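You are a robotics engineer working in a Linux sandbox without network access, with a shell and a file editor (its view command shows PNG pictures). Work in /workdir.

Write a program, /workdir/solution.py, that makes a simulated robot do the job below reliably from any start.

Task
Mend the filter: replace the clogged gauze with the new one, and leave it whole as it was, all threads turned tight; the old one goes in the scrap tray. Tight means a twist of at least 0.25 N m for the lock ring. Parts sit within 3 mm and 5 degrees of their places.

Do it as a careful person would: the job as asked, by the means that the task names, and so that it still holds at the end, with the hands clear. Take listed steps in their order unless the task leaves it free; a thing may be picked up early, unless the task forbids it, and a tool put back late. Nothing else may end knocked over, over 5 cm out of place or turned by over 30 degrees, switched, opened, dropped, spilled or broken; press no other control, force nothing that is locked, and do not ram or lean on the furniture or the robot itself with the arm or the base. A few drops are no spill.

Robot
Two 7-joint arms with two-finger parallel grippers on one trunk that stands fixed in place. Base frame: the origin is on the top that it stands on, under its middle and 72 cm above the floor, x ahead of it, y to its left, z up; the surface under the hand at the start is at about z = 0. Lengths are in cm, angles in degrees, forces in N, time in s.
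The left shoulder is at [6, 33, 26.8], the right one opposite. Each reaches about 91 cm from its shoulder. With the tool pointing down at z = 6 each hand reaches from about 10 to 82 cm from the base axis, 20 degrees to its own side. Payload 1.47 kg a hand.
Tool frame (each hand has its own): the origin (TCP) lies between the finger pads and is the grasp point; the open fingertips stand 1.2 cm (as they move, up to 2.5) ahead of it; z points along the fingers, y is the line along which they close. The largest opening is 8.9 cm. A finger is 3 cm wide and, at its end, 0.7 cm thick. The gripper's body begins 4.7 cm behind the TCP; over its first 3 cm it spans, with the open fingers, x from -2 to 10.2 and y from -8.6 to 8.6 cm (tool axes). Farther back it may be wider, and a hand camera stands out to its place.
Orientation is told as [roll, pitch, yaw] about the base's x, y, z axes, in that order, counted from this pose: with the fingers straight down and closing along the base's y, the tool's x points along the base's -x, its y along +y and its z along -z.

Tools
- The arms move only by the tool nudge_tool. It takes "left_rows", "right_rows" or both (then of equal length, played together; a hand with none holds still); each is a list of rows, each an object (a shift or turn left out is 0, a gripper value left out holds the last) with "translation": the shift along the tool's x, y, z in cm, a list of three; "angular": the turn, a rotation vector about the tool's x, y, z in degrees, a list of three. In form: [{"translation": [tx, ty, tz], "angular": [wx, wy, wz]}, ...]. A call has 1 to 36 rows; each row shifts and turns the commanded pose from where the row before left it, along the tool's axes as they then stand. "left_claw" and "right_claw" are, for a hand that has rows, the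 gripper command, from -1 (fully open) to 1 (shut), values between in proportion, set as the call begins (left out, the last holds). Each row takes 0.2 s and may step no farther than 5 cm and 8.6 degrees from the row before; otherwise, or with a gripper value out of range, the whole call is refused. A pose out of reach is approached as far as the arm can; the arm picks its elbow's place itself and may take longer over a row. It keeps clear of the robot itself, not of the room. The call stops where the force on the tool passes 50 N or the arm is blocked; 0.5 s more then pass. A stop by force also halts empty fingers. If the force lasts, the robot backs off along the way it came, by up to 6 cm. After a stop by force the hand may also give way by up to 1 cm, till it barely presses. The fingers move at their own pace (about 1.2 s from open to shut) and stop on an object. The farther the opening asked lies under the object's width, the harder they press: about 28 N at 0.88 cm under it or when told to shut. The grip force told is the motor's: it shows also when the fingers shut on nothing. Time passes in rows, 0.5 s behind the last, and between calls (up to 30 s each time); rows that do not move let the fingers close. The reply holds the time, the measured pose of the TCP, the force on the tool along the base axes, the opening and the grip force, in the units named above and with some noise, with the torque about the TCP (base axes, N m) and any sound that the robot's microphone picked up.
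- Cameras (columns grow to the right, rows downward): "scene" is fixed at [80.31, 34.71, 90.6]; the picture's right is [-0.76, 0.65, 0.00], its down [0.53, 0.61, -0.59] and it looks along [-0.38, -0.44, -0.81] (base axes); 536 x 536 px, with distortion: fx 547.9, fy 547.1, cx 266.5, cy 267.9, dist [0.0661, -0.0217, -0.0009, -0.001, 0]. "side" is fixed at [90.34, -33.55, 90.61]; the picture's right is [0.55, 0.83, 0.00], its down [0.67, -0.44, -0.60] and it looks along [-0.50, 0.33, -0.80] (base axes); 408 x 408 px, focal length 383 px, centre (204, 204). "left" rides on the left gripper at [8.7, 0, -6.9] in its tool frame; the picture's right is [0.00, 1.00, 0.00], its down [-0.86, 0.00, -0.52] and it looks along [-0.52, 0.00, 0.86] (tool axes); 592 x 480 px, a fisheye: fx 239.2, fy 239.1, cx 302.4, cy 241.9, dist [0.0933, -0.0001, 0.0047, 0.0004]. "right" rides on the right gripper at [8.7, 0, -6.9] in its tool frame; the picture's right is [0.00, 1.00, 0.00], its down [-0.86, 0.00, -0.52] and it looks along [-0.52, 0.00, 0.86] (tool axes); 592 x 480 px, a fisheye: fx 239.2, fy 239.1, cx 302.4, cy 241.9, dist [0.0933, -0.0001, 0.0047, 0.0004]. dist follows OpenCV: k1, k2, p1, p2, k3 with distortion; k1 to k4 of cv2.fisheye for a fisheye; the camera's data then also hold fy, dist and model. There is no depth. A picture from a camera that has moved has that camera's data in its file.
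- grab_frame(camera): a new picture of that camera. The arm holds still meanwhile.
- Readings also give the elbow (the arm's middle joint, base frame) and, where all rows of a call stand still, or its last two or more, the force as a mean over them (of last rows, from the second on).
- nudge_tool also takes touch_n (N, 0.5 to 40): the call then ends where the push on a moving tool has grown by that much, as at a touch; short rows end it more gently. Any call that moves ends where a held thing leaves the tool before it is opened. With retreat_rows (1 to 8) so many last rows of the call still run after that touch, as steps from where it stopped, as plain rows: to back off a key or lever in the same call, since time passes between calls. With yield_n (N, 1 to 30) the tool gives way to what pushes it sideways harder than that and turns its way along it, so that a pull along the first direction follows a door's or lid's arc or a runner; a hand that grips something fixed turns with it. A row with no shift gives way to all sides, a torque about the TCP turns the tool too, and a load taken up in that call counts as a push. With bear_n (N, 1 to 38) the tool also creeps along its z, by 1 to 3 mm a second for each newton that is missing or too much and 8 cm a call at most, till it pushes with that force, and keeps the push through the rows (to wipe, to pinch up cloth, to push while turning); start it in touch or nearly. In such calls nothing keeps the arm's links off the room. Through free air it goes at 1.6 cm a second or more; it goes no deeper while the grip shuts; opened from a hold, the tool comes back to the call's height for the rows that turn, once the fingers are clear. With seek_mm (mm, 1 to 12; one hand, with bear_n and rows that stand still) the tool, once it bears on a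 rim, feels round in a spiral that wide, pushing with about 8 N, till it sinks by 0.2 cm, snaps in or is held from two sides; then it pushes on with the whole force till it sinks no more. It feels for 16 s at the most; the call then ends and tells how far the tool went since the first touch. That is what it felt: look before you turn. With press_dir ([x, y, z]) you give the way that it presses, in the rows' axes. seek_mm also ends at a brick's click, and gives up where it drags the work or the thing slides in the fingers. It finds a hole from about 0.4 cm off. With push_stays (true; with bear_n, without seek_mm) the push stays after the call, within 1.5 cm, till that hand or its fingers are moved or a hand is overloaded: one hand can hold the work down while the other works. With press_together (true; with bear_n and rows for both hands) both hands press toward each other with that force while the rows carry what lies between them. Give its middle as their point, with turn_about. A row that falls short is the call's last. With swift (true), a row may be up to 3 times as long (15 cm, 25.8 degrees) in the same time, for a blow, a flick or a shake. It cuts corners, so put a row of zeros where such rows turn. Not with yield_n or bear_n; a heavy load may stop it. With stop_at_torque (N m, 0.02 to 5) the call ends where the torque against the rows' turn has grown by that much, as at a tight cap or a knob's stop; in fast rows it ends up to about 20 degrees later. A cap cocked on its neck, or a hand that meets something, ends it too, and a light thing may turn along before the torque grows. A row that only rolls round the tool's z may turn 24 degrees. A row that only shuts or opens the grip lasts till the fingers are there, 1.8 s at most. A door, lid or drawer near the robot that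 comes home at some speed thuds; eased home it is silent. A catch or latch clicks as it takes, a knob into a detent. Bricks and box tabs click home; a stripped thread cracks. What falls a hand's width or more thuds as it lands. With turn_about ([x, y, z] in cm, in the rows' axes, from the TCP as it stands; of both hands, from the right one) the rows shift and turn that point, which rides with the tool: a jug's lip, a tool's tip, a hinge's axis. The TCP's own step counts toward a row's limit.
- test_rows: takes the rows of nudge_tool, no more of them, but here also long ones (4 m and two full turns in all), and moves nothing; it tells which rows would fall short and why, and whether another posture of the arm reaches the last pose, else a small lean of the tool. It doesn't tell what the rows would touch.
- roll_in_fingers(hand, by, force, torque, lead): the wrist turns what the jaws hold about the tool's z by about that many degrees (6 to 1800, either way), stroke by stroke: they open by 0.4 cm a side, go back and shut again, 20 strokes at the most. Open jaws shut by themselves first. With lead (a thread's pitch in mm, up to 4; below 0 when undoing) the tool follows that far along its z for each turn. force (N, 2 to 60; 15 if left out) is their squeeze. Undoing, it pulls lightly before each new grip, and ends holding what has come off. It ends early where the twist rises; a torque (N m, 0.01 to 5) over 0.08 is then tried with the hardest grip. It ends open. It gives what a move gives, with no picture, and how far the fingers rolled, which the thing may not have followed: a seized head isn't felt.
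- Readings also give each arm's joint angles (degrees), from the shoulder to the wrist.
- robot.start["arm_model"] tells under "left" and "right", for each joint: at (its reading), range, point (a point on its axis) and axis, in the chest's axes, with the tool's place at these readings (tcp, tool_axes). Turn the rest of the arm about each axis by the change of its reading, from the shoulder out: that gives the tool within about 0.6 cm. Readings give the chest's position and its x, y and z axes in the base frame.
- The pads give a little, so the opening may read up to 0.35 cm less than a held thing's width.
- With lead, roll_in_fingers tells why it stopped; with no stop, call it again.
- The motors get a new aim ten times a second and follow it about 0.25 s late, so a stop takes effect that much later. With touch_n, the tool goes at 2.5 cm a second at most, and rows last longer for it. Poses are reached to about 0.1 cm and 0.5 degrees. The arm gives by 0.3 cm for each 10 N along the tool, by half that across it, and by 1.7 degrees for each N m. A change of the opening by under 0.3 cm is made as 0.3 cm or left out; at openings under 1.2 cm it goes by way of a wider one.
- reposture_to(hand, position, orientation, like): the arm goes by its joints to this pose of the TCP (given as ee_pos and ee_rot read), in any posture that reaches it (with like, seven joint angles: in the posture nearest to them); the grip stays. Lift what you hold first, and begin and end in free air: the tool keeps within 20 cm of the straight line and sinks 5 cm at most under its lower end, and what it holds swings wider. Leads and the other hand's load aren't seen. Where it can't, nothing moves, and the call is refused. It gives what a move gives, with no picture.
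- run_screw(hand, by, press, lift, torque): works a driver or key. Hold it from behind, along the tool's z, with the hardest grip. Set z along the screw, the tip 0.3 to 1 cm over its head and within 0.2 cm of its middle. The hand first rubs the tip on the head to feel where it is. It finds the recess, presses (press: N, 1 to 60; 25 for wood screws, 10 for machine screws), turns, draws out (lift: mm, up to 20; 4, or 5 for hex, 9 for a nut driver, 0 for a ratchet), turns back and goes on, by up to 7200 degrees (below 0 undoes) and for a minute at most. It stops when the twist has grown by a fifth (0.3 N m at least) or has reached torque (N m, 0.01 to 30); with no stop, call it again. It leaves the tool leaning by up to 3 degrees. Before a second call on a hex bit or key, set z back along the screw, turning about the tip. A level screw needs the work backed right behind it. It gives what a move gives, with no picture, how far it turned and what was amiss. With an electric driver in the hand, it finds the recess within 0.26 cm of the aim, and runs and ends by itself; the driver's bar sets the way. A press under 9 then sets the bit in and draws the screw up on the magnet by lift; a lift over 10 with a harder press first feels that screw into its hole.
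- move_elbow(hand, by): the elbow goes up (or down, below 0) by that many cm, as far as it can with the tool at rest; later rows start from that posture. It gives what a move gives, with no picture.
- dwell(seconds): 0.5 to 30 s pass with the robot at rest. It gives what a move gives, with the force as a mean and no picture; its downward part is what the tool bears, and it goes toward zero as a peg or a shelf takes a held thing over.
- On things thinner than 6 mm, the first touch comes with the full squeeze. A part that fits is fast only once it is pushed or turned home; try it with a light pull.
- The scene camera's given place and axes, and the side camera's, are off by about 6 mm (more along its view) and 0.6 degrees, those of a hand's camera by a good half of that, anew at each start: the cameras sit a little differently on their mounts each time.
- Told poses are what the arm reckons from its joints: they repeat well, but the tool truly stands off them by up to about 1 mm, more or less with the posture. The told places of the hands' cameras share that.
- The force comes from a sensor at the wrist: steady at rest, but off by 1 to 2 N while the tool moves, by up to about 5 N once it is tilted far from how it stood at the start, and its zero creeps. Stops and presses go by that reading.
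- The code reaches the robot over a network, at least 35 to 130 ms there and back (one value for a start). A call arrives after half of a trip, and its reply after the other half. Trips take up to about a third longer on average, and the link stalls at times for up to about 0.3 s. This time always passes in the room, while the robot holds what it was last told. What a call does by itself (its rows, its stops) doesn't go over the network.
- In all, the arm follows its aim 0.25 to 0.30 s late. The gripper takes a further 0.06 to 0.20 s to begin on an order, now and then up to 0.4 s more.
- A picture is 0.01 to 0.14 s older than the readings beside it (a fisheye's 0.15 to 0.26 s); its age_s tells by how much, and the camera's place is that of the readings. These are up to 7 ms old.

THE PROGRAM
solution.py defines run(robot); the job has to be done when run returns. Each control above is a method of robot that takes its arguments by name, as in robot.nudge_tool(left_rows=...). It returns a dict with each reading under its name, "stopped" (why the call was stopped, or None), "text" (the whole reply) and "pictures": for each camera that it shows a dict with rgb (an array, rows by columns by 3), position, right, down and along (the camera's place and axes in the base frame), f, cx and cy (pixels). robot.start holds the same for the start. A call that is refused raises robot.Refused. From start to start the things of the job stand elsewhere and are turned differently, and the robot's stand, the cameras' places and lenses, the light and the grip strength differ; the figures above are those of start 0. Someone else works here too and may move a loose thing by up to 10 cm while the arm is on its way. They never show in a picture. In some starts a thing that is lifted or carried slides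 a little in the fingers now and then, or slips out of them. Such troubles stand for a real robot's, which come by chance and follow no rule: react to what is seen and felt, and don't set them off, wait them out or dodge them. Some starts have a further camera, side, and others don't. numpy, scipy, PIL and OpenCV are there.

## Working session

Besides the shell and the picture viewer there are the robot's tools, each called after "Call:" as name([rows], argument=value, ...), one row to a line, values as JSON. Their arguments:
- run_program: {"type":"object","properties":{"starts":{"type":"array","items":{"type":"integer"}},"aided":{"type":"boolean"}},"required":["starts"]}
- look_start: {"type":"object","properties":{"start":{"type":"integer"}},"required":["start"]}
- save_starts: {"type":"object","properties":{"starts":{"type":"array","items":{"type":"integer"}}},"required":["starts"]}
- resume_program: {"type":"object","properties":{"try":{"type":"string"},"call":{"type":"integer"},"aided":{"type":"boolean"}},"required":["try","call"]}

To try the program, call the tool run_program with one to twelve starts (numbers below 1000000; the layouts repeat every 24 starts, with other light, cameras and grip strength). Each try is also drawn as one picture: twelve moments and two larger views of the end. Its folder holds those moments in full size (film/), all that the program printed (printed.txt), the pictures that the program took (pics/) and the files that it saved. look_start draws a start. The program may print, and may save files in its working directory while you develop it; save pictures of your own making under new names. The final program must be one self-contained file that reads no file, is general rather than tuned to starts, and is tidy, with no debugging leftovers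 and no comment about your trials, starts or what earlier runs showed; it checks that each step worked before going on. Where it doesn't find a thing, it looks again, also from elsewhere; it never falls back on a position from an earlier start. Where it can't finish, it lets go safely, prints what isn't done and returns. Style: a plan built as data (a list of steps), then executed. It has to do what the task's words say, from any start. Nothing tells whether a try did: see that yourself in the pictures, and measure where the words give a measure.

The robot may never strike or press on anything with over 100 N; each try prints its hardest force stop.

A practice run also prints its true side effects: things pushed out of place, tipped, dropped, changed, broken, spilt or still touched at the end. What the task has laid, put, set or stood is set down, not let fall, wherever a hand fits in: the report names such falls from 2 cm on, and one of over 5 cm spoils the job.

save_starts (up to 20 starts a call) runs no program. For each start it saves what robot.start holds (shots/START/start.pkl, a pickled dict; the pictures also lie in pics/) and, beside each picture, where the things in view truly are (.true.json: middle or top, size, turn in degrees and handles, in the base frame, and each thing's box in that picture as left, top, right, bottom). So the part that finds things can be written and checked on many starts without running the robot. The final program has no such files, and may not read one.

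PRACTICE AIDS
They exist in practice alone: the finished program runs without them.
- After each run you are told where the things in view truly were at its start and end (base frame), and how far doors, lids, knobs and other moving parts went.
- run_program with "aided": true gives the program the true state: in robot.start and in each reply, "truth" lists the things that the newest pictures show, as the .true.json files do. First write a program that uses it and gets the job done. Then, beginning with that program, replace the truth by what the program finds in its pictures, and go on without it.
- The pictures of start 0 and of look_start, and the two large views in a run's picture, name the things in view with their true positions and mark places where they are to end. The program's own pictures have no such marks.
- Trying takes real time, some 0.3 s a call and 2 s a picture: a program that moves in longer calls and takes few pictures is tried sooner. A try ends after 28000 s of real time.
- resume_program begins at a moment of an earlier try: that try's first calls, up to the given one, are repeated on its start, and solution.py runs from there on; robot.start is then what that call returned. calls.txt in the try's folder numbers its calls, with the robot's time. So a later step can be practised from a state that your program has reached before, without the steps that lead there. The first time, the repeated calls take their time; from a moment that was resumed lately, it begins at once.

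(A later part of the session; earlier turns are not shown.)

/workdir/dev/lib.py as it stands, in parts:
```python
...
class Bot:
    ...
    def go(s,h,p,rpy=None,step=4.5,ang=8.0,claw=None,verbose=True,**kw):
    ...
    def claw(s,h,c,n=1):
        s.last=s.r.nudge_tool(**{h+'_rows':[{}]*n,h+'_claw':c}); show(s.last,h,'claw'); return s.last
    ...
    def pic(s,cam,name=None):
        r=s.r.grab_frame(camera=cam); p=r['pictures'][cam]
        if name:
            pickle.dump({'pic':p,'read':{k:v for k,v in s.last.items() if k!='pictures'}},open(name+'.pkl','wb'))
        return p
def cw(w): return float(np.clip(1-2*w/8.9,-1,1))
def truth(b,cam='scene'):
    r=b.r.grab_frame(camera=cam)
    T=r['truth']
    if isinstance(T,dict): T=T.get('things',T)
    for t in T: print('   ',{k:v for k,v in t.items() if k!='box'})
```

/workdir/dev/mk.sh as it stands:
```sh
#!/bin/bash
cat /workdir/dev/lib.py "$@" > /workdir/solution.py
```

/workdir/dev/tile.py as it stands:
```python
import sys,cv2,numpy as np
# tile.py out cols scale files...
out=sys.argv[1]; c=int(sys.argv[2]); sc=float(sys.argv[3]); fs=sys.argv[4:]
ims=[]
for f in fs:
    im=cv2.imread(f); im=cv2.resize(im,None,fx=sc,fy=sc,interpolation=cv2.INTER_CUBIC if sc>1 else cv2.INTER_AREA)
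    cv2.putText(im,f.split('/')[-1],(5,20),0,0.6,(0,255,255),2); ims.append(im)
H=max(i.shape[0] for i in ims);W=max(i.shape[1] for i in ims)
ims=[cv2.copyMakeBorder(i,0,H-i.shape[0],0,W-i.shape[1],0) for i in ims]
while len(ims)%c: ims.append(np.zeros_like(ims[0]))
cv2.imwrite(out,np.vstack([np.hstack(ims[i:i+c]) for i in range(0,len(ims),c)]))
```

View /workdir/view/a.png

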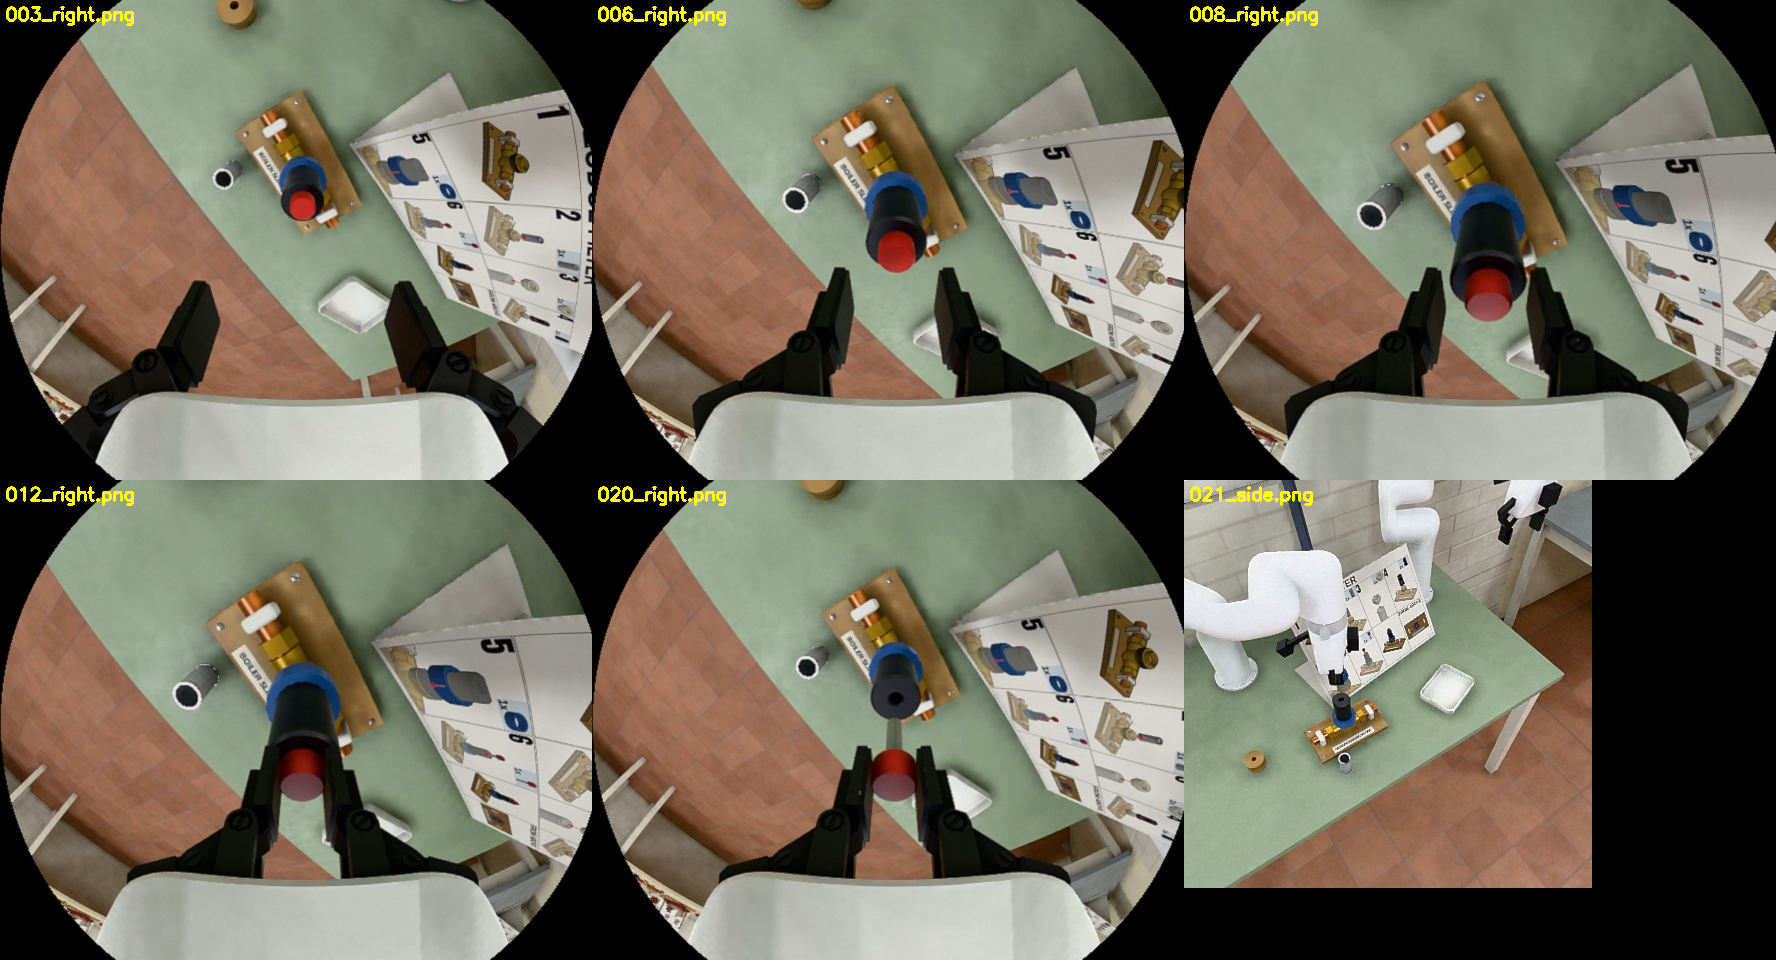

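```bash
cd /workdir; cat > dev/e3.py <<'E'
def run(robot):
    b=Bot(robot); h='right'
    b.go(h,[37,-39,24],[0,0,30]); b.pic(h)
    b.go(h,[37,-39,12],[0,0,30]); b.pic(h)
    b.go(h,[37,-39,5],[0,0,30],touch_n=4,step=0.5); b.pic(h)
    b.claw(h,cw(4.5)); b.claw(h,cw(4.5),2)
    b.go(h,[37,-39,22],[0,0,30]); b.pic(h); truth(b,'scene')
    b.go(h,[41,-15,22],[0,0,60],claw=cw(7.5)); b.pic(h)
    b.go(h,[41,-15,13],[0,0,60],touch_n=6); b.pic(h)
    b.go(h,[41,-15,7],[0,0,60],touch_n=5,step=0.3); b.pic(h); b.pic('side')
E
dev/mk.sh dev/e3.py
```

```text
(no output)
```

Call:
resume_program(try="runs/004_start0", call=16, aided=true)

```text
start 0: the program ran to its end; ended at 40 s after 18 calls; force stops 0; side effects: sf bowl is still touched; picture: runs/005_start0/film.png
truly, at the start (base frame, cm): gauze middle [50.5, -20.4, 2.9], turned -143.0 degrees; filter canister middle [41.0, -15.0, 11.3], turned 90.0 degrees; magnet rod middle [41.0, -15.0, 13.9], turned 90.0 degrees; lock ring middle [41.0, -15.0, 7.3], turned 90.0 degrees; scrap top [45.6, 16.0, 0.4], turned 111.0 degrees; magnet stand middle [37.0, -39.0, 1.5], turned 90.0 degrees; leaflet middle [20.0, 4.4, 13.3], turned 100.0 degrees; scrap tray middle [45.6, 16.0, 1.3], turned 111.0 degrees
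truly, at the end (base frame, cm): gauze middle [50.5, -20.4, 2.9], turned -143.0 degrees; filter canister middle [41.0, -15.0, 11.3], turned 90.0 degrees; magnet rod middle [37.0, -39.0, 3.6], turned 62.0 degrees; lock ring middle [41.0, -15.0, 7.3], turned 90.0 degrees; scrap top [45.6, 16.0, 0.4], turned 111.0 degrees; magnet stand middle [37.0, -39.0, 1.5], turned 90.0 degrees; leaflet middle [20.0, 4.4, 13.3], turned 100.0 degrees; scrap tray middle [45.6, 16.0, 1.3], turned 111.0 degrees
6, -78.4, -53.4, 137.7, -54.2, 104.0, -167.2] stop None
go t 22.9 right [36.9, -39.01, 12.05] [0.0, -0.1, 29.9] F [0.0, 0.0, -0.2] T [0.0, 0.0, 0.01] w 2.36 g 17.6 q [71.8, -84.9, -70.7, 149.7, -70.7, 95.0, -166.6] stop None
go t 25.8 right [37.06, -38.94, 7.81] [0.1, -0.1, 29.9] F [-0.3, 0.2, 0.6] T [0.02, -0.05, 0.0] w 2.36 g 18.1 q [71.1, -85.6, -78.9, 151.7, -78.1, 91.3, -166.5] stop stopped in row 11 (right hand): the force on the tool changed by as much as was asked; the commanded pose now lies on the row's line, as far along as the tool got
claw t 27.4 right [37.07, -38.96, 7.8] [0.1, -0.1, 29.9] F [0.0, 0.3, 0.0] T [-0.06, -0.02, 0.0] w 4.48 g 0.1 q [71.1, -85.6, -78.9, 151.7, -78.1, 91.3, -166.5] stop None
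claw t 28.4 right [37.07, -38.96, 7.8] [0.1, -0.1, 29.9] F [-0.1, 0.2, 0.0] T [-0.03, -0.02, 0.0] w 4.48 g 0.0 q [71.1, -85.6, -78.9, 151.7, -78.1, 91.3, -166.5] stop None
go t 30.0 right [36.94, -38.98, 21.98] [0.0, -0.1, 29.9] F [-0.1, 0.0, -0.1] T [-0.01, -0.02, -0.01] w 4.48 g 0.1 q [75.5, -79.7, -55.5, 140.2, -56.2, 102.5, -167.2] stop None
    {'name': 'gauze', 'centre': [50.5, -20.4, 2.9], 'size': [2.9, 2.9, 5.8], 'yaw': -143.0, 'tilt': 0, 'foot_top_z': [0.0, 5.8]}
    {'name': 'filter canister', 'centre': [41.0, -15.0, 11.3], 'size': [5.0, 5.0, 7.8], 'yaw': 90.0, 'tilt': 0, 'foot_top_z': [7.4, 15.2]}
    {'name': 'magnet rod', 'centre': [37.0, -39.0, 3.6], 'size': [2.4, 2.4, 6.1], 'yaw': 62.0, 'tilt': 0, 'foot_top_z': [0.5, 6.6]}
    {'name': 'lock ring', 'centre': [41.0, -15.0, 7.3], 'size': [5.9, 5.9, 2.3], 'yaw': 90.0, 'tilt': 0, 'foot_top_z': [6.2, 8.5]}
    {'name': 'scrap', 'top': [45.6, 16.0, 0.4], 'size': [13.4, 10.4], 'yaw': 111.0}
    {'name': 'magnet stand', 'centre': [37.0, -39.0, 1.5], 'size': [4.8, 4.8, 3.0], 'yaw': 90.0, 'tilt': 0, 'foot_top_z': [0.0, 3.0]}
go t 32.1 right [40.97, -14.95, 21.95] [0.0, 0.7, 60.1] F [0.5, -0.1, 0.4] T [0.01, 0.06, 0.02] w 7.48 g 0.0 q [118.9, -62.6, -66.5, 127.4, -54.3, 90.8, -167.9] stop None
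go t 36.4 right [40.98, -14.99, 12.98] [0.3, -0.6, 60.1] F [-0.4, -0.3, 0.0] T [0.03, -0.06, 0.0] w 7.48 g 0.1 q [118.1, -66.0, -77.9, 135.8, -64.6, 80.3, -165.7] stop None
go t 39.3 right [40.98, -15.01, 10.57] [0.1, -0.2, 60.0] F [-1.3, -0.4, 1.1] T [-0.02, -0.11, -0.01] w 7.48 g 0.0 q [119.0, -65.9, -81.8, 136.8, -67.4, 77.7, -164.9] stop stopped in row 11 (right hand): the force on the tool changed by as much as was asked; the commanded pose now lies on the row's line, as far along as the tool got
```

```bash
cd /workdir; tail -5 runs/005_start0/calls.txt; cat > dev/e4.py <<'E'
def run(robot):
    b=Bot(robot); h='right'
    b.go('left',[58,10,25],[0,0,-120])
    b.go('left',[53,-2,14],[0,-25,-130]); b.pic('left')
    b.go('left',[47.5,-8,9.5],[0,-35,-130],touch_n=4); b.pic('left')
    b.go(h,[41,-15,10.55],[0,0,60],touch_n=5,step=0.3)
    b.claw(h,cw(5.5)); b.claw(h,cw(5.5),3); b.pic('left'); b.pic(h)
    b.claw(h,cw(4.9)); b.claw(h,cw(4.9),3); b.pic('left'); b.pic(h)
    for a in range(64,100,4):
        b.go(h,[41,-15,10.55],[0,0,a],ang=2)
    truth(b,'scene')
E
dev/mk.sh dev/e4.py
```

```text
30 36.4 s nudge_tool
31 36.5 s grab_frame
32 39.3 s nudge_tool
33 39.4 s grab_frame
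34 39.5 s grab_frame
```

Call:
resume_program(try="runs/005_start0", call=32, aided=true)

```text
start 0: the program ran to its end; ended at 66 s after 24 calls; force stops 0; side effects: sf bowl is still touched; picture: runs/006_start0/film.png
truly, at the start (base frame, cm): gauze middle [50.5, -20.4, 2.9], turned -143.0 degrees; filter canister middle [41.0, -15.0, 11.3], turned 90.0 degrees; magnet rod middle [41.0, -15.0, 13.9], turned 90.0 degrees; lock ring middle [41.0, -15.0, 7.3], turned 90.0 degrees; scrap top [45.6, 16.0, 0.4], turned 111.0 degrees; magnet stand middle [37.0, -39.0, 1.5], turned 90.0 degrees; leaflet middle [20.0, 4.4, 13.3], turned 100.0 degrees; scrap tray middle [45.6, 16.0, 1.3], turned 111.0 degrees
truly, at the end (base frame, cm): gauze middle [50.5, -20.4, 2.9], turned -143.0 degrees; filter canister middle [41.0, -15.0, 11.3], turned 90.0 degrees; magnet rod middle [37.1, -39.0, 3.6], turned 60.0 degrees; lock ring middle [41.0, -15.0, 7.3], turned 100.0 degrees; scrap top [45.6, 16.0, 0.4], turned 111.0 degrees; magnet stand middle [37.0, -39.0, 1.5], turned 90.0 degrees; leaflet middle [20.0, 4.4, 13.3], turned 100.0 degrees; scrap tray middle [45.6, 16.0, 1.3], turned 111.0 degrees
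ht [41.06, -14.89, 10.77] [0.0, -0.2, 68.0] F [0.2, 3.9, 11.2] T [0.11, 0.19, -0.06] w 4.96 g 2.5 q [119.4, -66.8, -81.4, 136.4, -67.8, 78.8, -172.5] stop None
go t 55.1 right [41.07, -14.97, 10.59] [0.0, 0.0, 72.5] F [-0.5, 2.1, 13.5] T [0.04, 0.09, -0.04] w 5.8 g 5.3 q [120.3, -71.1, -80.8, 136.2, -70.4, 82.5, -175.8] stop None
go t 56.6 right [40.95, -15.06, 10.89] [0.0, -0.1, 75.2] F [-1.1, -0.5, 4.4] T [-0.02, 0.01, -0.02] w 4.4 g 1.7 q [123.2, -85.7, -76.7, 135.5, -77.5, 96.1, -175.3] stop stopped in row 2 (right hand): the held thing left the tool; the commanded pose is now the measured one
go t 57.8 right [40.9, -14.99, 10.83] [-0.1, 0.1, 77.5] F [1.3, -1.7, 4.6] T [-0.04, -0.05, 0.0] w 4.92 g 0.7 q [133.8, -115.4, -65.2, 135.0, -92.6, 124.9, -175.3] stop None
go t 59.2 right [40.74, -14.87, 10.82] [-0.2, 0.4, 78.1] F [2.5, -3.5, 4.2] T [0.09, -0.07, -0.06] w 4.92 g 1.3 q [134.1, -115.1, -65.3, 135.0, -92.4, 125.0, -175.3] stop None
go t 60.9 right [40.64, -14.73, 10.87] [0.5, 0.4, 78.6] F [12.1, -5.7, -0.8] T [0.24, 0.4, -0.08] w 5.04 g 4.0 q [134.7, -115.7, -64.8, 134.6, -92.1, 125.6, -175.7] stop None
go t 63.4 right [40.54, -14.72, 10.97] [0.7, 1.2, 79.6] F [22.2, -13.0, -3.1] T [0.29, 0.58, -0.25] w 5.2 g 8.8 q [135.8, -115.6, -64.3, 134.0, -91.8, 126.7, -176.0] stop None
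go t 65.9 right [40.41, -14.69, 11.0] [0.8, 1.6, 80.2] F [37.8, -21.0, -11.0] T [0.64, 0.88, -0.35] w 5.4 g 15.1 q [136.8, -116.5, -63.6, 133.9, -92.2, 128.2, -176.4] stop None
    {'name': 'gauze', 'centre': [50.5, -20.4, 2.9], 'size': [2.9, 2.9, 5.8], 'yaw': -143.0, 'tilt': 0, 'foot_top_z': [0.0, 5.8]}
    {'name': 'filter canister', 'centre': [41.0, -15.0, 11.3], 'size': [5.0, 5.0, 7.8], 'yaw': 90.0, 'tilt': 0, 'foot_top_z': [7.4, 15.2]}
    {'name': 'magnet rod', 'centre': [37.1, -39.0, 3.6], 'size': [2.4, 2.4, 6.1], 'yaw': 60.0, 'tilt': 0, 'foot_top_z': [0.5, 6.6]}
    {'name': 'lock ring', 'centre': [41.0, -15.0, 7.3], 'size': [5.9, 5.9, 2.3], 'yaw': 100.0, 'tilt': 0, 'foot_top_z': [6.2, 8.5]}
    {'name': 'scrap', 'top': [45.6, 16.0, 0.4], 'size': [13.4, 10.4], 'yaw': 111.0}
    {'name': 'magnet stand', 'centre': [37.0, -39.0, 1.5], 'size': [4.8, 4.8, 3.0], 'yaw': 90.0, 'tilt': 0, 'foot_top_z': [0.0, 3.0]}
    {'name': 'leaflet', 'centre': [20.0, 4.4, 13.3], 'size': [42.0, 19.3, 26.5], 'yaw': 100.0, 'tilt': 0, 'foot_top_z': [0.0, 26.5]}
    {'name': 'scrap tray', 'centre': [45.6, 16.0, 1.3], 'size': [14.0, 11.0, 2.5], 'yaw': 111.0, 'tilt': 0, 'foot_top_z': [0.0, 2.5]}
```

```bash
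cd /workdir; P=runs/006_start0/pics; ls $P/*.png; cut -c1-260 runs/006_start0/printed.txt | head -12;  python3 dev/tile.py view/a.png 3 1.1 $(ls $P/*.png | tail -7 | head -6)
```

```text
runs/006_start0/pics/045_left.png
runs/006_start0/pics/047_left.png
runs/006_start0/pics/052_left.png
runs/006_start0/pics/053_right.png
runs/006_start0/pics/056_left.png
runs/006_start0/pics/057_right.png
runs/006_start0/pics/070_scene.png
go t 41.5 left [49.92, 21.21, 32.61] [0.0, 0.0, -65.9] F [0.2, 0.0, -0.3] T [-0.01, 0.03, -0.01] w 8.88 g 0.1 q [156.2, -96.5, -31.3, 97.8, -89.7, 148.9, -175.3] stop None
go t 42.4 left [49.85, 21.13, 32.4] [-0.4, -0.1, -66.0] F [-0.2, 0.2, 0.0] T [-0.04, -0.02, 0.0] w 8.88 g 0.1 q [154.8, -96.0, -32.8, 98.0, -88.0, 147.2, -175.2] stop None
go t 43.3 left [49.86, 20.98, 32.22] [-0.4, -0.2, -66.5] F [0.2, 0.3, 0.1] T [-0.05, 0.03, 0.01] w 8.88 g 0.0 q [154.8, -96.3, -33.0, 98.2, -88.0, 147.0, -175.6] stop None
go t 44.3 right [40.99, -15.05, 10.58] [0.1, -0.2, 60.1] F [-0.3, 0.1, -0.1] T [-0.04, -0.04, 0.01] w 7.48 g 0.1 q [119.0, -66.2, -81.7, 136.8, -67.6, 78.0, -164.8] stop None
claw t 46.3 right [40.94, -14.99, 10.69] [0.1, 0.0, 60.1] F [-0.2, -0.6, 0.7] T [0.01, -0.01, 0.01] w 5.48 g 0.4 q [119.2, -66.0, -81.5, 136.6, -67.3, 78.3, -164.8] stop stopped in row 1 (right hand): the held thing left the tool; the commanded pose is now the
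claw t 47.6 right [40.91, -14.97, 10.69] [0.0, 0.0, 60.1] F [-0.7, -0.2, 0.8] T [0.04, -0.04, 0.01] w 5.48 g 0.7 q [119.2, -66.0, -81.5, 136.7, -67.3, 78.2, -164.8] stop None
claw t 49.6 right [40.96, -14.96, 10.8] [0.0, 0.0, 60.1] F [-0.1, -0.6, 2.6] T [-0.01, 0.01, 0.01] w 4.88 g 0.0 q [119.2, -65.9, -81.4, 136.6, -67.2, 78.3, -164.8] stop None
claw t 50.8 right [40.96, -14.96, 10.8] [0.0, 0.0, 60.1] F [-0.1, -0.5, 3.0] T [-0.06, 0.03, 0.03] w 4.88 g 0.1 q [119.2, -66.0, -81.4, 136.6, -67.2, 78.3, -164.8] stop None
go t 52.1 right [41.01, -14.92, 10.79] [0.1, -0.3, 63.7] F [-1.6, 0.2, 8.1] T [0.02, 0.14, -0.09] w 4.92 g 1.3 q [119.2, -66.4, -81.4, 136.6, -67.5, 78.4, -168.4] stop None
go t 53.3 right [41.06, -14.89, 10.77] [0.0, -0.2, 68.0] F [0.2, 3.9, 11.2] T [0.11, 0.19, -0.06] w 4.96 g 2.5 q [119.4, -66.8, -81.4, 136.4, -67.8, 78.8, -172.5] stop None
go t 55.1 right [41.07, -14.97, 10.59] [0.0, 0.0, 72.5] F [-0.5, 2.1, 13.5] T [0.04, 0.09, -0.04] w 5.8 g 5.3 q [120.3, -71.1, -80.8, 136.2, -70.4, 82.5, -175.8] stop None
go t 56.6 right [40.95, -15.06, 10.89] [0.0, -0.1, 75.2] F [-1.1, -0.5, 4.4] T [-0.02, 0.01, -0.02] w 4.4 g 1.7 q [123.2, -85.7, -76.7, 135.5, -77.5, 96.1, -175.3] stop stopped in row 2 (right hand): the held thing left the tool; the commanded pose is now the 
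```

View /workdir/view/a.png

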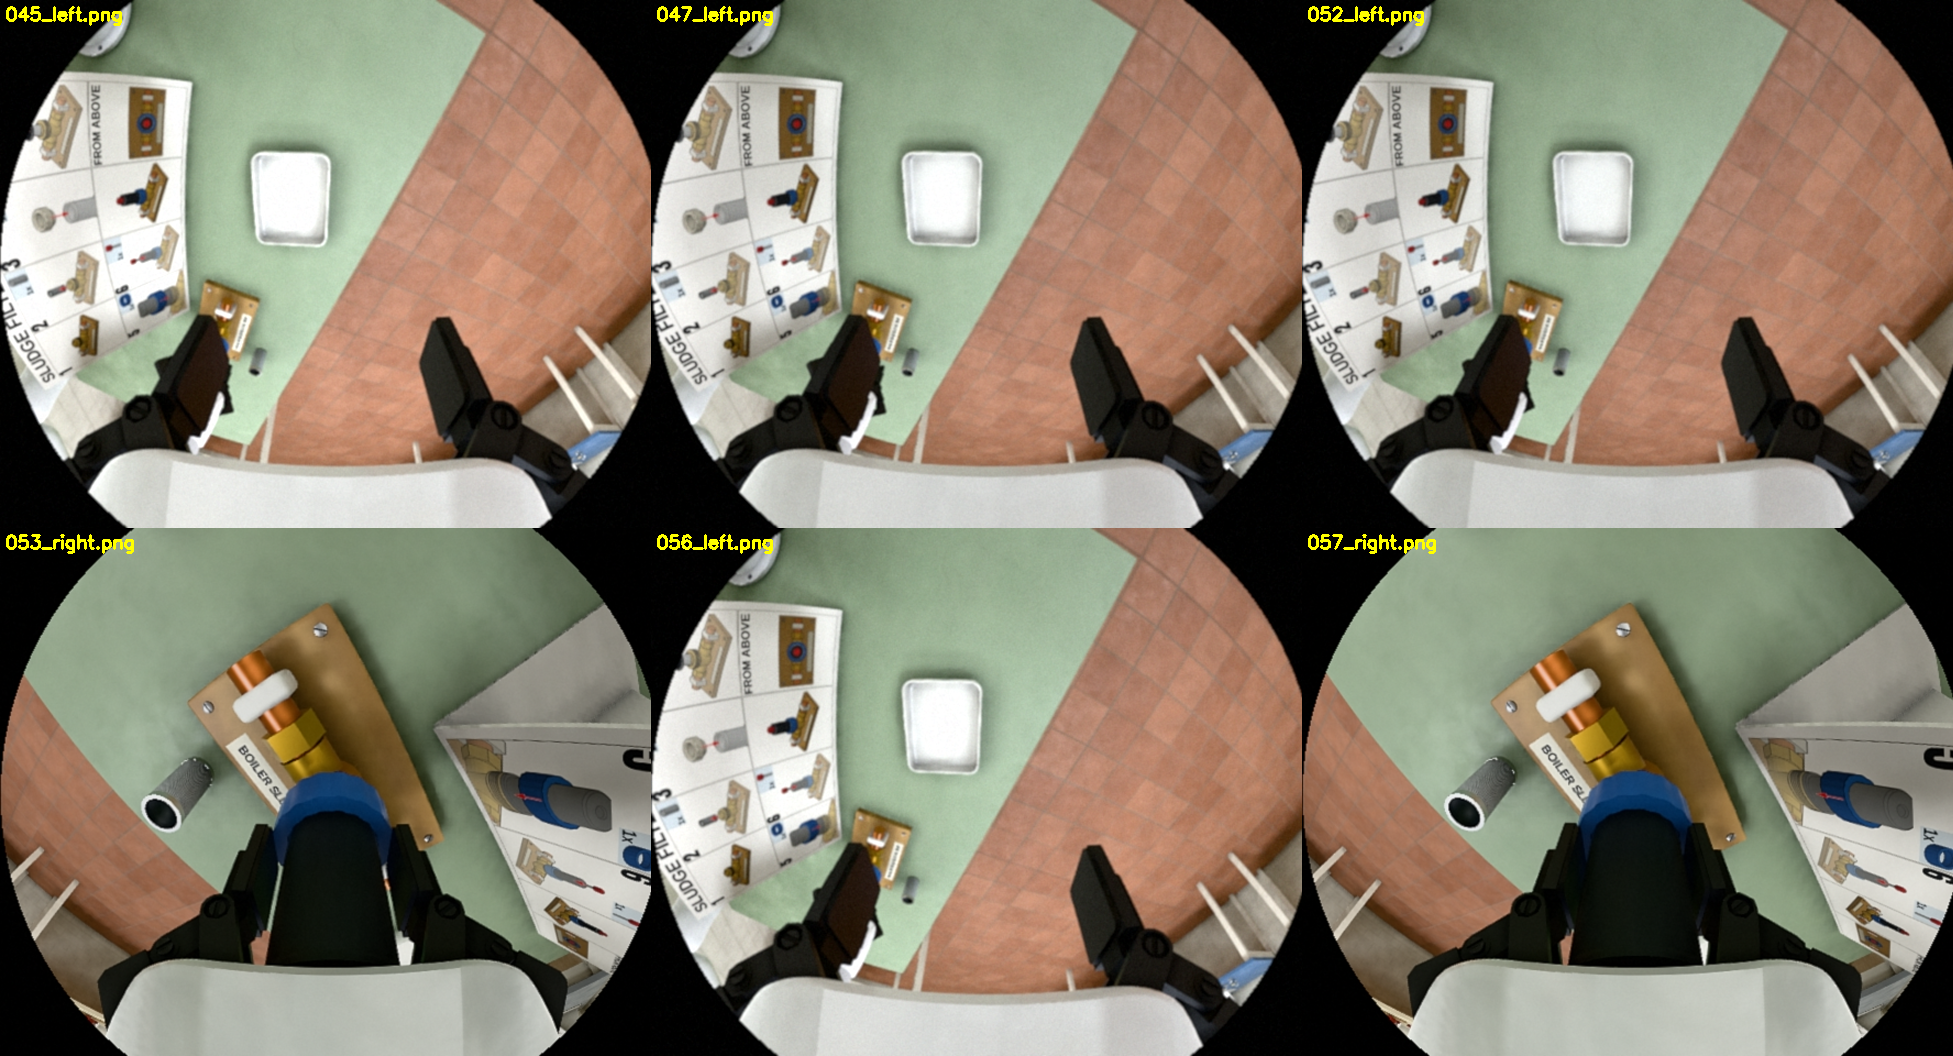

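```bash
cd /workdir; cat > dev/lib.py <<'E'
import numpy as np, cv2, pickle
from scipy.spatial.transform import Rotation as Rot
R0=np.diag([-1.,1.,-1.])
def rpy2R(rpy): return Rot.from_euler('xyz',rpy,degrees=True).as_matrix()@R0
def R2rpy(R): return Rot.from_matrix(R@R0.T).as_euler('xyz',degrees=True)
def show(r,h,tag=''):
    print(tag,'t',r['t'],h[0],r[h+'_ee_pos'],r[h+'_ee_rot'],'F',r[h+'_contact_force'],'T',r[h+'_torque'],'w',r[h+'_width'],'g',r[h+'_finger_force'],'q',[round(a) for a in r[h+'_joint angles']],(r['stopped'] or '')[:110])
def cw(w): return float(np.clip(1-2*w/8.9,-1,1))
class Bot:
    def __init__(s,robot):
        s.r=robot; s.last=robot.start; s.n=0
        s.cmd={h:s.pose(h) for h in ('left','right')}
    def pose(s,h): return np.array(s.last[h+'_ee_pos'],float),rpy2R(s.last[h+'_ee_rot'])
    def sync(s,h): s.cmd[h]=s.pose(h)
    def rows(s,h,p1,R1,step=4.5,ang=8.0):
        p0,Ra=s.cmd[h]
        rv=Rot.from_matrix(Ra.T@R1).as_rotvec()
        n=int(max(1,np.ceil(np.linalg.norm(p1-p0)/step),np.ceil(np.degrees(np.linalg.norm(rv))/ang)))
        out=[];R=Ra
        for i in range(n):
            out.append({'translation':(R.T@((p1-p0)/n)).tolist(),'angular':np.degrees(rv/n).tolist()})
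            R=R@Rot.from_rotvec(rv/n).as_matrix()
        return out
    def go(s,h,p,rpy=None,step=4.5,ang=8.0,claw=None,verbose=True,**kw):
        p=np.array(p,float)
        R=s.cmd[h][1] if rpy is None else rpy2R(rpy)
        rows=s.rows(h,p,R,step,ang)
        while rows:
            a={h+'_rows':rows[:36]}; rows=rows[36:]
            if claw is not None: a[h+'_claw']=claw
            s.last=s.r.nudge_tool(**a,**kw)
            if s.last['stopped']: break
        s.cmd[h]=(p,R)
        if s.last['stopped'] or (np.linalg.norm(s.last[h+'_contact_force'])<2 and np.linalg.norm(s.pose(h)[0]-p)>0.4): s.sync(h)
        if verbose: show(s.last,h,'go')
        return s.last
    def nudge(s,h,rows,tag='nudge',claw=None,**kw):
        if claw is not None: kw[h+'_claw']=claw
        s.last=s.r.nudge_tool(**{h+'_rows':rows},**kw); show(s.last,h,tag); return s.last
    def claw(s,h,c,n=1):
        s.last=s.r.nudge_tool(**{h+'_rows':[{}]*n,h+'_claw':c}); show(s.last,h,'claw'); return s.last
    def call(s,name,**kw):
        r=getattr(s.r,name)(**kw)
        if 't' in r and 'left_ee_pos' in r:
            s.last=r
            if 'hand' in kw: s.sync(kw['hand']); show(r,kw['hand'],name)
        print('   ',[l for l in r['text'].split('\n') if not l.startswith(('t:','left_','right_','chest'))]); return r
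    def pic(s,cam,name=None):
        r=s.r.grab_frame(camera=cam); p=r['pictures'][cam]
        if name:
            pickle.dump({'pic':p,'read':{k:v for k,v in s.last.items() if k!='pictures'}},open(name+'.pkl','wb'))
        return p
def truth(b,cam='scene',only=None):
    r=b.r.grab_frame(camera=cam)
    T=r['truth']
    if isinstance(T,dict): T=T.get('things',T)
    for t in T:
        if only is None or any(o in t['name'] for o in only): print('   ',*[v for k,v in t.items() if k!='box'])
E
cat > dev/e5.py <<'E'
def run(robot):
    b=Bot(robot); h='right'
    b.go(h,[41,-15,22],[0,0,60])
    b.go(h,[41,-15,22],[0,0,-60],claw=cw(4.7))
    b.go(h,[41,-15,22],[0,0,-180])
    b.go(h,[41,-15,22],[0,0,-250])
    b.go(h,[41,-15,11.5],[0,0,-250],touch_n=5)
    b.go(h,[41,-15,10],[0,0,-250],touch_n=4,step=0.2)
    b.nudge(h,[{}]*5,'bear',bear_n=20,push_stays=True)
    for i in range(8):
        b.nudge(h,[{'angular':[0,0,-2]}]*2,'turn',bear_n=20,push_stays=True)
        if i%2: truth(b,h,['ring','canis'])
    for i in range(5):
        b.nudge(h,[{'angular':[0,0,-8]}]*6,'turn',bear_n=15,push_stays=True)
        truth(b,h,['ring','canis'])
E
dev/mk.sh dev/e5.py; grep -n "" runs/005_start0/calls.txt | sed -n 26,32p
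```

```text
26:26 30.1 s grab_frame
27:27 30.2 s grab_frame
28:28 32.1 s nudge_tool
29:29 32.2 s grab_frame
30:30 36.4 s nudge_tool
31:31 36.5 s grab_frame
32:32 39.3 s nudge_tool
```

Call:
resume_program(try="runs/005_start0", call=28, aided=true)

```text
start 0: the program ran to its end; ended at 72 s after 29 calls; force stops 0; side effects: sf bowl is still touched; sf ring is still touched; picture: runs/007_start0/film.png
truly, at the start (base frame, cm): gauze middle [50.5, -20.4, 2.9], turned -143.0 degrees; filter canister middle [41.0, -15.0, 11.3], turned 90.0 degrees; magnet rod middle [41.0, -15.0, 13.9], turned 90.0 degrees; lock ring middle [41.0, -15.0, 7.3], turned 90.0 degrees; scrap top [45.6, 16.0, 0.4], turned 111.0 degrees; magnet stand middle [37.0, -39.0, 1.5], turned 90.0 degrees; leaflet middle [20.0, 4.4, 13.3], turned 100.0 degrees; scrap tray middle [45.6, 16.0, 1.3], turned 111.0 degrees
truly, at the end (base frame, cm): gauze middle [50.5, -20.4, 2.9], turned -143.0 degrees; filter canister middle [41.1, -14.9, 11.4], turned -151.0 degrees; magnet rod middle [37.1, -39.0, 3.6], turned 60.0 degrees; lock ring middle [41.0, -15.0, 7.5], turned -52.0 degrees; scrap top [45.6, 16.0, 0.4], turned 111.0 degrees; magnet stand middle [37.0, -39.0, 1.5], turned 90.0 degrees; leaflet middle [20.0, 4.4, 13.3], turned 100.0 degrees; scrap tray middle [45.6, 16.0, 1.3], turned 111.0 degrees
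  lock ring [41.0, -15.0, 7.3] [5.9, 5.9, 2.3] 101.0 0 [6.2, 8.5]
turn t 57.6 r [41.01, -14.84, 10.79] [0.2, -0.1, 128.4] F [-8.9, -1.8, 19.7] T [-0.21, 0.15, -0.06] w 4.56 g 6.8 q [65, -4, -38, 142, -4, 41, 82] 
turn t 58.6 r [41.0, -14.83, 10.79] [0.2, -0.1, 132.4] F [-9.9, -2.5, 20.2] T [-0.15, 0.1, -0.12] w 4.56 g 6.9 q [65, -4, -38, 142, -4, 41, 78] 
    filter canister [41.1, -15.0, 11.3] [5.0, 5.0, 7.8] 93.0 0 [7.4, 15.2]
    lock ring [41.0, -15.0, 7.3] [5.9, 5.9, 2.3] 109.0 0 [6.2, 8.5]
turn t 59.8 r [40.99, -14.82, 10.8] [0.2, -0.1, 136.9] F [-11.0, -1.1, 20.5] T [-0.15, 0.12, -0.1] w 4.56 g 6.8 q [65, -4, -38, 142, -4, 41, 73] 
turn t 60.8 r [40.98, -14.81, 10.8] [0.2, -0.2, 140.5] F [-11.6, -1.2, 20.5] T [-0.15, 0.09, -0.11] w 4.56 g 6.8 q [65, -4, -38, 142, -3, 41, 70] 
    filter canister [41.1, -15.0, 11.3] [5.0, 5.0, 7.8] 94.0 0 [7.4, 15.2]
    lock ring [41.0, -15.0, 7.3] [5.9, 5.9, 2.3] 117.0 0 [6.2, 8.5]
turn t 63.3 r [41.11, -14.89, 10.84] [0.1, -0.1, -171.4] F [-6.0, -2.5, 17.2] T [-0.18, 0.19, 0.02] w 4.52 g 5.7 q [65, -4, -38, 142, -4, 41, 21] 
    filter canister [41.1, -15.0, 11.3] [5.0, 5.0, 7.8] 120.0 0 [7.4, 15.2]
    lock ring [41.0, -15.0, 7.4] [5.9, 5.9, 2.3] 164.0 0 [6.2, 8.5]
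turn t 66.1 r [41.18, -14.83, 10.8] [-0.2, 0.1, -123.4] F [-6.0, -2.4, 21.9] T [-0.09, 0.49, 0.01] w 4.72 g 6.6 q [65, -4, -38, 142, -3, 41, -27] 
    filter canister [41.1, -15.0, 11.3] [5.0, 5.0, 7.8] 127.0 0 [7.4, 15.2]
    lock ring [41.0, -15.0, 7.4] [5.9, 5.9, 2.3] -148.0 0 [6.2, 8.5]
turn t 66.9 r [41.23, -14.86, 10.83] [-0.2, 0.1, -123.3] F [-0.4, -0.2, 1.0] T [-0.05, -0.09, -0.01] w 4.67 g 0.2 q [65, -4, -38, 142, -3, 41, -27] stopped in row 1 (right hand): the held thing left the tool; the commanded pose is now the measured one
    filter canister [41.1, -15.0, 11.3] [5.0, 5.0, 7.8] 126.0 0 [7.4, 15.2]
    lock ring [41.0, -15.0, 7.4] [5.9, 5.9, 2.3] -149.0 0 [6.2, 8.5]
turn t 68.9 r [41.02, -14.65, 10.9] [-0.1, 0.1, -75.3] F [-9.3, 0.1, 15.3] T [-0.1, 0.06, -0.07] w 4.44 g 9.9 q [65, -4, -37, 142, -3, 41, -75] 
    filter canister [41.1, -15.0, 11.3] [5.0, 5.0, 7.8] 151.0 1 [7.4, 15.3]
    lock ring [41.0, -15.0, 7.4] [5.9, 5.9, 2.3] -102.0 0 [6.3, 8.6]
turn t 71.3 r [41.14, -14.67, 10.88] [-0.2, 0.1, -27.3] F [-5.2, -0.4, 12.6] T [-0.2, 0.12, -0.01] w 4.76 g 2.2 q [65, -4, -37, 142, -3, 41, -123] 
    filter canister [41.1, -14.9, 11.4] [5.0, 5.0, 7.8] -151.0 1 [7.4, 15.3]
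    lock ring [41.0, -15.0, 7.5] [5.9, 5.9, 2.3] -52.0 0 [6.3, 8.6]
```

```bash
cd /workdir; cut -c1-220 runs/007_start0/printed.txt | head -20
```

```text
go t 32.7 r [40.93, -15.12, 22.0] [0.1, 0.2, 60.1] F [-0.3, -0.4, -0.1] T [0.05, -0.04, 0.0] w 7.48 g 0.0 q [118, -63, -66, 128, -54, 91, -168] 
go t 36.3 r [40.97, -15.13, 21.96] [0.0, -0.2, -59.9] F [-0.1, 0.1, -0.2] T [-0.03, -0.01, 0.01] w 4.67 g 0.0 q [103, -38, -64, 131, -36, 72, -63] 
go t 40.2 r [40.98, -15.09, 21.95] [0.0, -0.1, 180.0] F [-0.2, 0.1, 0.3] T [-0.02, -0.03, 0.01] w 4.67 g 0.1 q [78, -21, -47, 132, -17, 63, 41] 
go t 42.6 r [40.91, -15.07, 21.97] [0.0, 0.0, 109.9] F [-0.4, 0.3, 0.0] T [-0.04, -0.06, 0.01] w 4.67 g 0.1 q [66, -18, -36, 133, -12, 62, 107] 
go t 47.4 r [40.95, -15.07, 11.46] [0.0, 0.0, 110.0] F [-0.1, -0.2, 0.7] T [0.02, -0.03, 0.0] w 4.67 g 0.2 q [66, -6, -39, 142, -5, 42, 101] 
go t 49.3 r [40.98, -15.1, 10.79] [0.0, 0.0, 110.0] F [-0.3, -0.3, 1.1] T [-0.03, -0.03, 0.01] w 4.67 g 0.1 q [66, -4, -39, 143, -4, 41, 100] stopped in row 7 (right hand): the force on the tool changed by as much as was
bear t 51.5 r [41.1, -15.04, 10.75] [0.0, 0.0, 110.0] F [-1.7, -3.6, 15.4] T [-0.2, 0.21, 0.02] w 4.88 g 3.8 q [66, -4, -39, 142, -4, 41, 100] 
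turn t 52.7 r [41.05, -14.97, 10.81] [0.1, -0.1, 112.7] F [0.1, 0.3, 0.3] T [-0.06, -0.02, -0.01] w 5.08 g 1.3 q [65, -4, -38, 142, -4, 41, 97] stopped in row 2 (right hand): the held thing left the tool; the commanded p
turn t 54.2 r [41.01, -14.9, 10.81] [0.0, -0.1, 116.7] F [-12.1, -3.4, 24.5] T [-0.25, 0.11, -0.03] w 4.52 g 6.7 q [65, -4, -38, 142, -4, 41, 93] 
    filter canister [41.0, -15.0, 11.3] [5.0, 5.0, 7.8] 90.0 0 [7.4, 15.2]
    lock ring [41.0, -15.0, 7.3] [5.9, 5.9, 2.3] 94.0 0 [6.2, 8.5]
turn t 55.4 r [41.0, -14.89, 10.81] [0.0, -0.1, 120.5] F [-7.8, -1.4, 17.3] T [-0.17, 0.15, -0.11] w 4.52 g 6.5 q [65, -4, -38, 142, -4, 41, 90] 
turn t 56.5 r [40.99, -14.85, 10.81] [0.1, -0.1, 124.5] F [-9.6, -1.6, 19.7] T [-0.18, 0.12, -0.09] w 4.52 g 6.4 q [65, -4, -38, 142, -4, 41, 86] 
    filter canister [41.0, -15.1, 11.3] [5.0, 5.0, 7.8] 92.0 0 [7.4, 15.2]
    lock ring [41.0, -15.0, 7.3] [5.9, 5.9, 2.3] 101.0 0 [6.2, 8.5]
turn t 57.6 r [41.01, -14.84, 10.79] [0.2, -0.1, 128.4] F [-8.9, -1.8, 19.7] T [-0.21, 0.15, -0.06] w 4.56 g 6.8 q [65, -4, -38, 142, -4, 41, 82] 
turn t 58.6 r [41.0, -14.83, 10.79] [0.2, -0.1, 132.4] F [-9.9, -2.5, 20.2] T [-0.15, 0.1, -0.12] w 4.56 g 6.9 q [65, -4, -38, 142, -4, 41, 78] 
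    filter canister [41.1, -15.0, 11.3] [5.0, 5.0, 7.8] 93.0 0 [7.4, 15.2]
    lock ring [41.0, -15.0, 7.3] [5.9, 5.9, 2.3] 109.0 0 [6.2, 8.5]
turn t 59.8 r [40.99, -14.82, 10.8] [0.2, -0.1, 136.9] F [-11.0, -1.1, 20.5] T [-0.15, 0.12, -0.1] w 4.56 g 6.8 q [65, -4, -38, 142, -4, 41, 73] 
```

```bash
cd /workdir; tail -2 runs/007_start0/calls.txt; cat > dev/e6.py <<'E'
def run(robot):
    b=Bot(robot); h='right'
    b.sync(h)
    for k in range(6):
        z=b.pose(h)[0][2]
        b.go(h,[41,-15,z+0.8],[0,0,R2rpy(b.cmd[h][1])[2]],claw=cw(4.9))
        b.nudge(h,[{'angular':[0,0,20]}]*(11 if k==0 else 15),'back')
        b.sync(h); y=R2rpy(b.cmd[h][1])[2]
        b.go(h,[41,-15,z+0.8],[0,0,y])
        b.go(h,[41,-15,10],[0,0,y],touch_n=3,step=0.2)
        b.nudge(h,[{'angular':[0,0,-15]}]*20,'turn',bear_n=6)
        b.sync(h)
        truth(b,h,['ring','canis'])
E
dev/mk.sh dev/e6.py
```

```text
56 71.3 s nudge_tool
57 71.5 s grab_frame
```

Call:
resume_program(try="runs/007_start0", call=56, aided=true)

```text
start 0: the program ran to its end; ended at 143 s after 36 calls; force stops 0; side effects: sf ring is still touched; picture: runs/008_start0/film.png
truly, at the start (base frame, cm): gauze middle [50.5, -20.4, 2.9], turned -143.0 degrees; filter canister middle [41.0, -15.0, 11.3], turned 90.0 degrees; magnet rod middle [41.0, -15.0, 13.9], turned 90.0 degrees; lock ring middle [41.0, -15.0, 7.3], turned 90.0 degrees; scrap top [45.6, 16.0, 0.4], turned 111.0 degrees; magnet stand middle [37.0, -39.0, 1.5], turned 90.0 degrees; leaflet middle [20.0, 4.4, 13.3], turned 100.0 degrees; scrap tray middle [45.6, 16.0, 1.3], turned 111.0 degrees
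truly, at the end (base frame, cm): gauze middle [50.5, -20.4, 2.9], turned -143.0 degrees; filter canister middle [41.0, -15.0, 11.3], turned -151.0 degrees; magnet rod middle [37.1, -39.0, 3.6], turned 60.0 degrees; lock ring middle [41.0, -15.0, 7.9], turned -113.0 degrees; scrap top [45.6, 16.0, 0.4], turned 111.0 degrees; magnet stand middle [37.0, -39.0, 1.5], turned 90.0 degrees; leaflet middle [20.0, 4.4, 13.3], turned 100.0 degrees; scrap tray middle [45.6, 16.0, 1.3], turned 111.0 degrees
 g 0.1 q [12, -5, 15, 142, 2, 43, 123] 
go t 114.1 r [41.0, -14.98, 11.35] [0.1, -0.1, 82.5] F [-0.4, -0.1, 1.0] T [-0.06, -0.04, 0.01] w 4.88 g 0.5 q [12, -4, 15, 142, 2, 42, 123] stopped in row 6 (right hand): the force on the tool changed by as much as was asked; the commanded pose now l
turn t 118.8 r [41.0, -15.0, 11.35] [0.3, -0.2, 22.1] F [-1.4, 0.5, 4.9] T [-0.15, -0.13, 0.0] w 4.92 g 1.3 q [23, -4, 4, 142, 1, 42, -176] 
    filter canister [41.0, -15.0, 11.3] [5.0, 5.0, 7.8] -151.0 0 [7.4, 15.2]
    lock ring [41.0, -15.0, 7.9] [5.9, 5.9, 2.3] 13.0 0 [6.8, 9.1]
go t 119.7 r [41.0, -14.96, 11.85] [0.0, 0.4, 21.8] F [-0.6, 0.1, 0.0] T [-0.03, -0.1, 0.0] w 4.88 g 0.0 q [23, -4, 4, 142, 0, 43, -175] 
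back t 123.3 r [41.0, -14.93, 11.88] [0.0, 0.3, 81.6] F [-0.6, 0.3, 0.4] T [-0.04, -0.09, -0.01] w 4.88 g 0.0 q [9, -5, 18, 142, 2, 43, 124] 
go t 124.2 r [40.95, -15.08, 12.16] [0.1, -0.1, 81.9] F [-0.7, 0.6, -0.2] T [-0.12, -0.11, 0.01] w 4.88 g 0.2 q [9, -6, 18, 142, 3, 43, 123] 
go t 126.0 r [40.98, -15.01, 11.37] [0.1, -0.1, 81.9] F [-0.5, 0.3, 0.6] T [-0.07, -0.08, 0.0] w 4.88 g 0.1 q [9, -4, 18, 142, 2, 42, 124] stopped in row 6 (right hand): the force on the tool changed by as much as was asked; the commanded pose now l
turn t 130.6 r [41.05, -15.01, 11.36] [0.1, 0.1, 22.0] F [-1.5, -0.4, 5.5] T [-0.12, -0.07, -0.02] w 4.92 g 0.3 q [21, -4, 7, 142, 1, 42, -176] 
    filter canister [41.0, -15.0, 11.3] [5.0, 5.0, 7.8] -151.0 0 [7.4, 15.2]
    lock ring [41.0, -15.0, 7.9] [5.9, 5.9, 2.3] -48.0 0 [6.8, 9.1]
go t 131.6 r [40.88, -15.02, 11.84] [0.1, 0.1, 22.0] F [-0.4, 0.4, -0.2] T [-0.06, -0.07, -0.01] w 4.88 g 0.0 q [21, -5, 7, 142, 1, 43, -176] 
back t 135.4 r [40.89, -15.0, 11.87] [-0.2, 0.1, 82.0] F [-0.5, 0.4, 0.3] T [-0.07, -0.07, 0.0] w 4.88 g 0.1 q [6, -5, 22, 142, 3, 43, 123] 
go t 136.2 r [41.0, -15.03, 12.2] [0.3, -0.2, 82.1] F [-0.6, 0.5, 0.3] T [-0.1, -0.08, 0.0] w 4.88 g 0.2 q [6, -6, 21, 142, 3, 44, 122] 
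go t 138.1 r [41.09, -15.0, 11.37] [0.2, -0.2, 82.1] F [-0.7, 0.4, 1.0] T [-0.09, -0.13, 0.01] w 4.88 g 0.2 q [6, -4, 22, 142, 3, 42, 123] stopped in row 7 (right hand): the force on the tool changed by as much as was asked; the commanded pose now l
turn t 142.8 r [41.13, -15.02, 11.35] [0.3, 0.0, 21.5] F [-1.7, 0.6, 6.0] T [-0.13, -0.01, -0.02] w 4.92 g 1.2 q [18, -4, 9, 142, 1, 42, -176] 
    filter canister [41.0, -15.0, 11.3] [5.0, 5.0, 7.8] -151.0 0 [7.4, 15.2]
    lock ring [41.0, -15.0, 7.9] [5.9, 5.9, 2.3] -113.0 0 [6.8, 9.1]
```

```bash
cd /workdir; cut -c1-200 runs/008_start0/printed.txt | grep -v "^go\|^back"
```

```text
turn t 82.7 r [41.02, -14.88, 10.99] [0.1, -0.2, 24.4] F [-3.3, 1.2, 7.4] T [0.02, 0.08, -0.06] w 4.92 g 0.9 q [49, -4, -22, 143, -2, 41, -176] 
    filter canister [41.0, -15.0, 11.3] [5.0, 5.0, 7.8] -151.0 0 [7.4, 15.2]
    lock ring [41.0, -15.0, 7.6] [5.9, 5.9, 2.3] -146.0 0 [6.4, 8.7]
turn t 94.5 r [40.98, -14.89, 11.17] [0.3, 0.1, 23.6] F [-3.4, 1.8, 7.0] T [-0.05, 0.03, -0.03] w 4.96 g 1.9 q [35, -4, -8, 142, 0, 42, -176] 
    filter canister [41.0, -15.0, 11.3] [5.0, 5.0, 7.8] -151.0 0 [7.4, 15.2]
    lock ring [41.0, -15.0, 7.8] [5.9, 5.9, 2.3] 148.0 0 [6.6, 8.9]
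turn t 106.8 r [41.02, -14.92, 11.35] [0.2, -0.1, 23.1] F [-2.9, 0.7, 6.6] T [-0.07, 0.01, -0.03] w 4.92 g 1.1 q [28, -4, 0, 142, 0, 42, -176] 
    filter canister [41.0, -15.0, 11.3] [5.0, 5.0, 7.8] -151.0 0 [7.4, 15.2]
    lock ring [41.0, -15.0, 7.9] [5.9, 5.9, 2.3] 79.0 0 [6.8, 9.1]
turn t 118.8 r [41.0, -15.0, 11.35] [0.3, -0.2, 22.1] F [-1.4, 0.5, 4.9] T [-0.15, -0.13, 0.0] w 4.92 g 1.3 q [23, -4, 4, 142, 1, 42, -176] 
    filter canister [41.0, -15.0, 11.3] [5.0, 5.0, 7.8] -151.0 0 [7.4, 15.2]
    lock ring [41.0, -15.0, 7.9] [5.9, 5.9, 2.3] 13.0 0 [6.8, 9.1]
turn t 130.6 r [41.05, -15.01, 11.36] [0.1, 0.1, 22.0] F [-1.5, -0.4, 5.5] T [-0.12, -0.07, -0.02] w 4.92 g 0.3 q [21, -4, 7, 142, 1, 42, -176] 
    filter canister [41.0, -15.0, 11.3] [5.0, 5.0, 7.8] -151.0 0 [7.4, 15.2]
    lock ring [41.0, -15.0, 7.9] [5.9, 5.9, 2.3] -48.0 0 [6.8, 9.1]
turn t 142.8 r [41.13, -15.02, 11.35] [0.3, 0.0, 21.5] F [-1.7, 0.6, 6.0] T [-0.13, -0.01, -0.02] w 4.92 g 1.2 q [18, -4, 9, 142, 1, 42, -176] 
    filter canister [41.0, -15.0, 11.3] [5.0, 5.0, 7.8] -151.0 0 [7.4, 15.2]
    lock ring [41.0, -15.0, 7.9] [5.9, 5.9, 2.3] -113.0 0 [6.8, 9.1]
```

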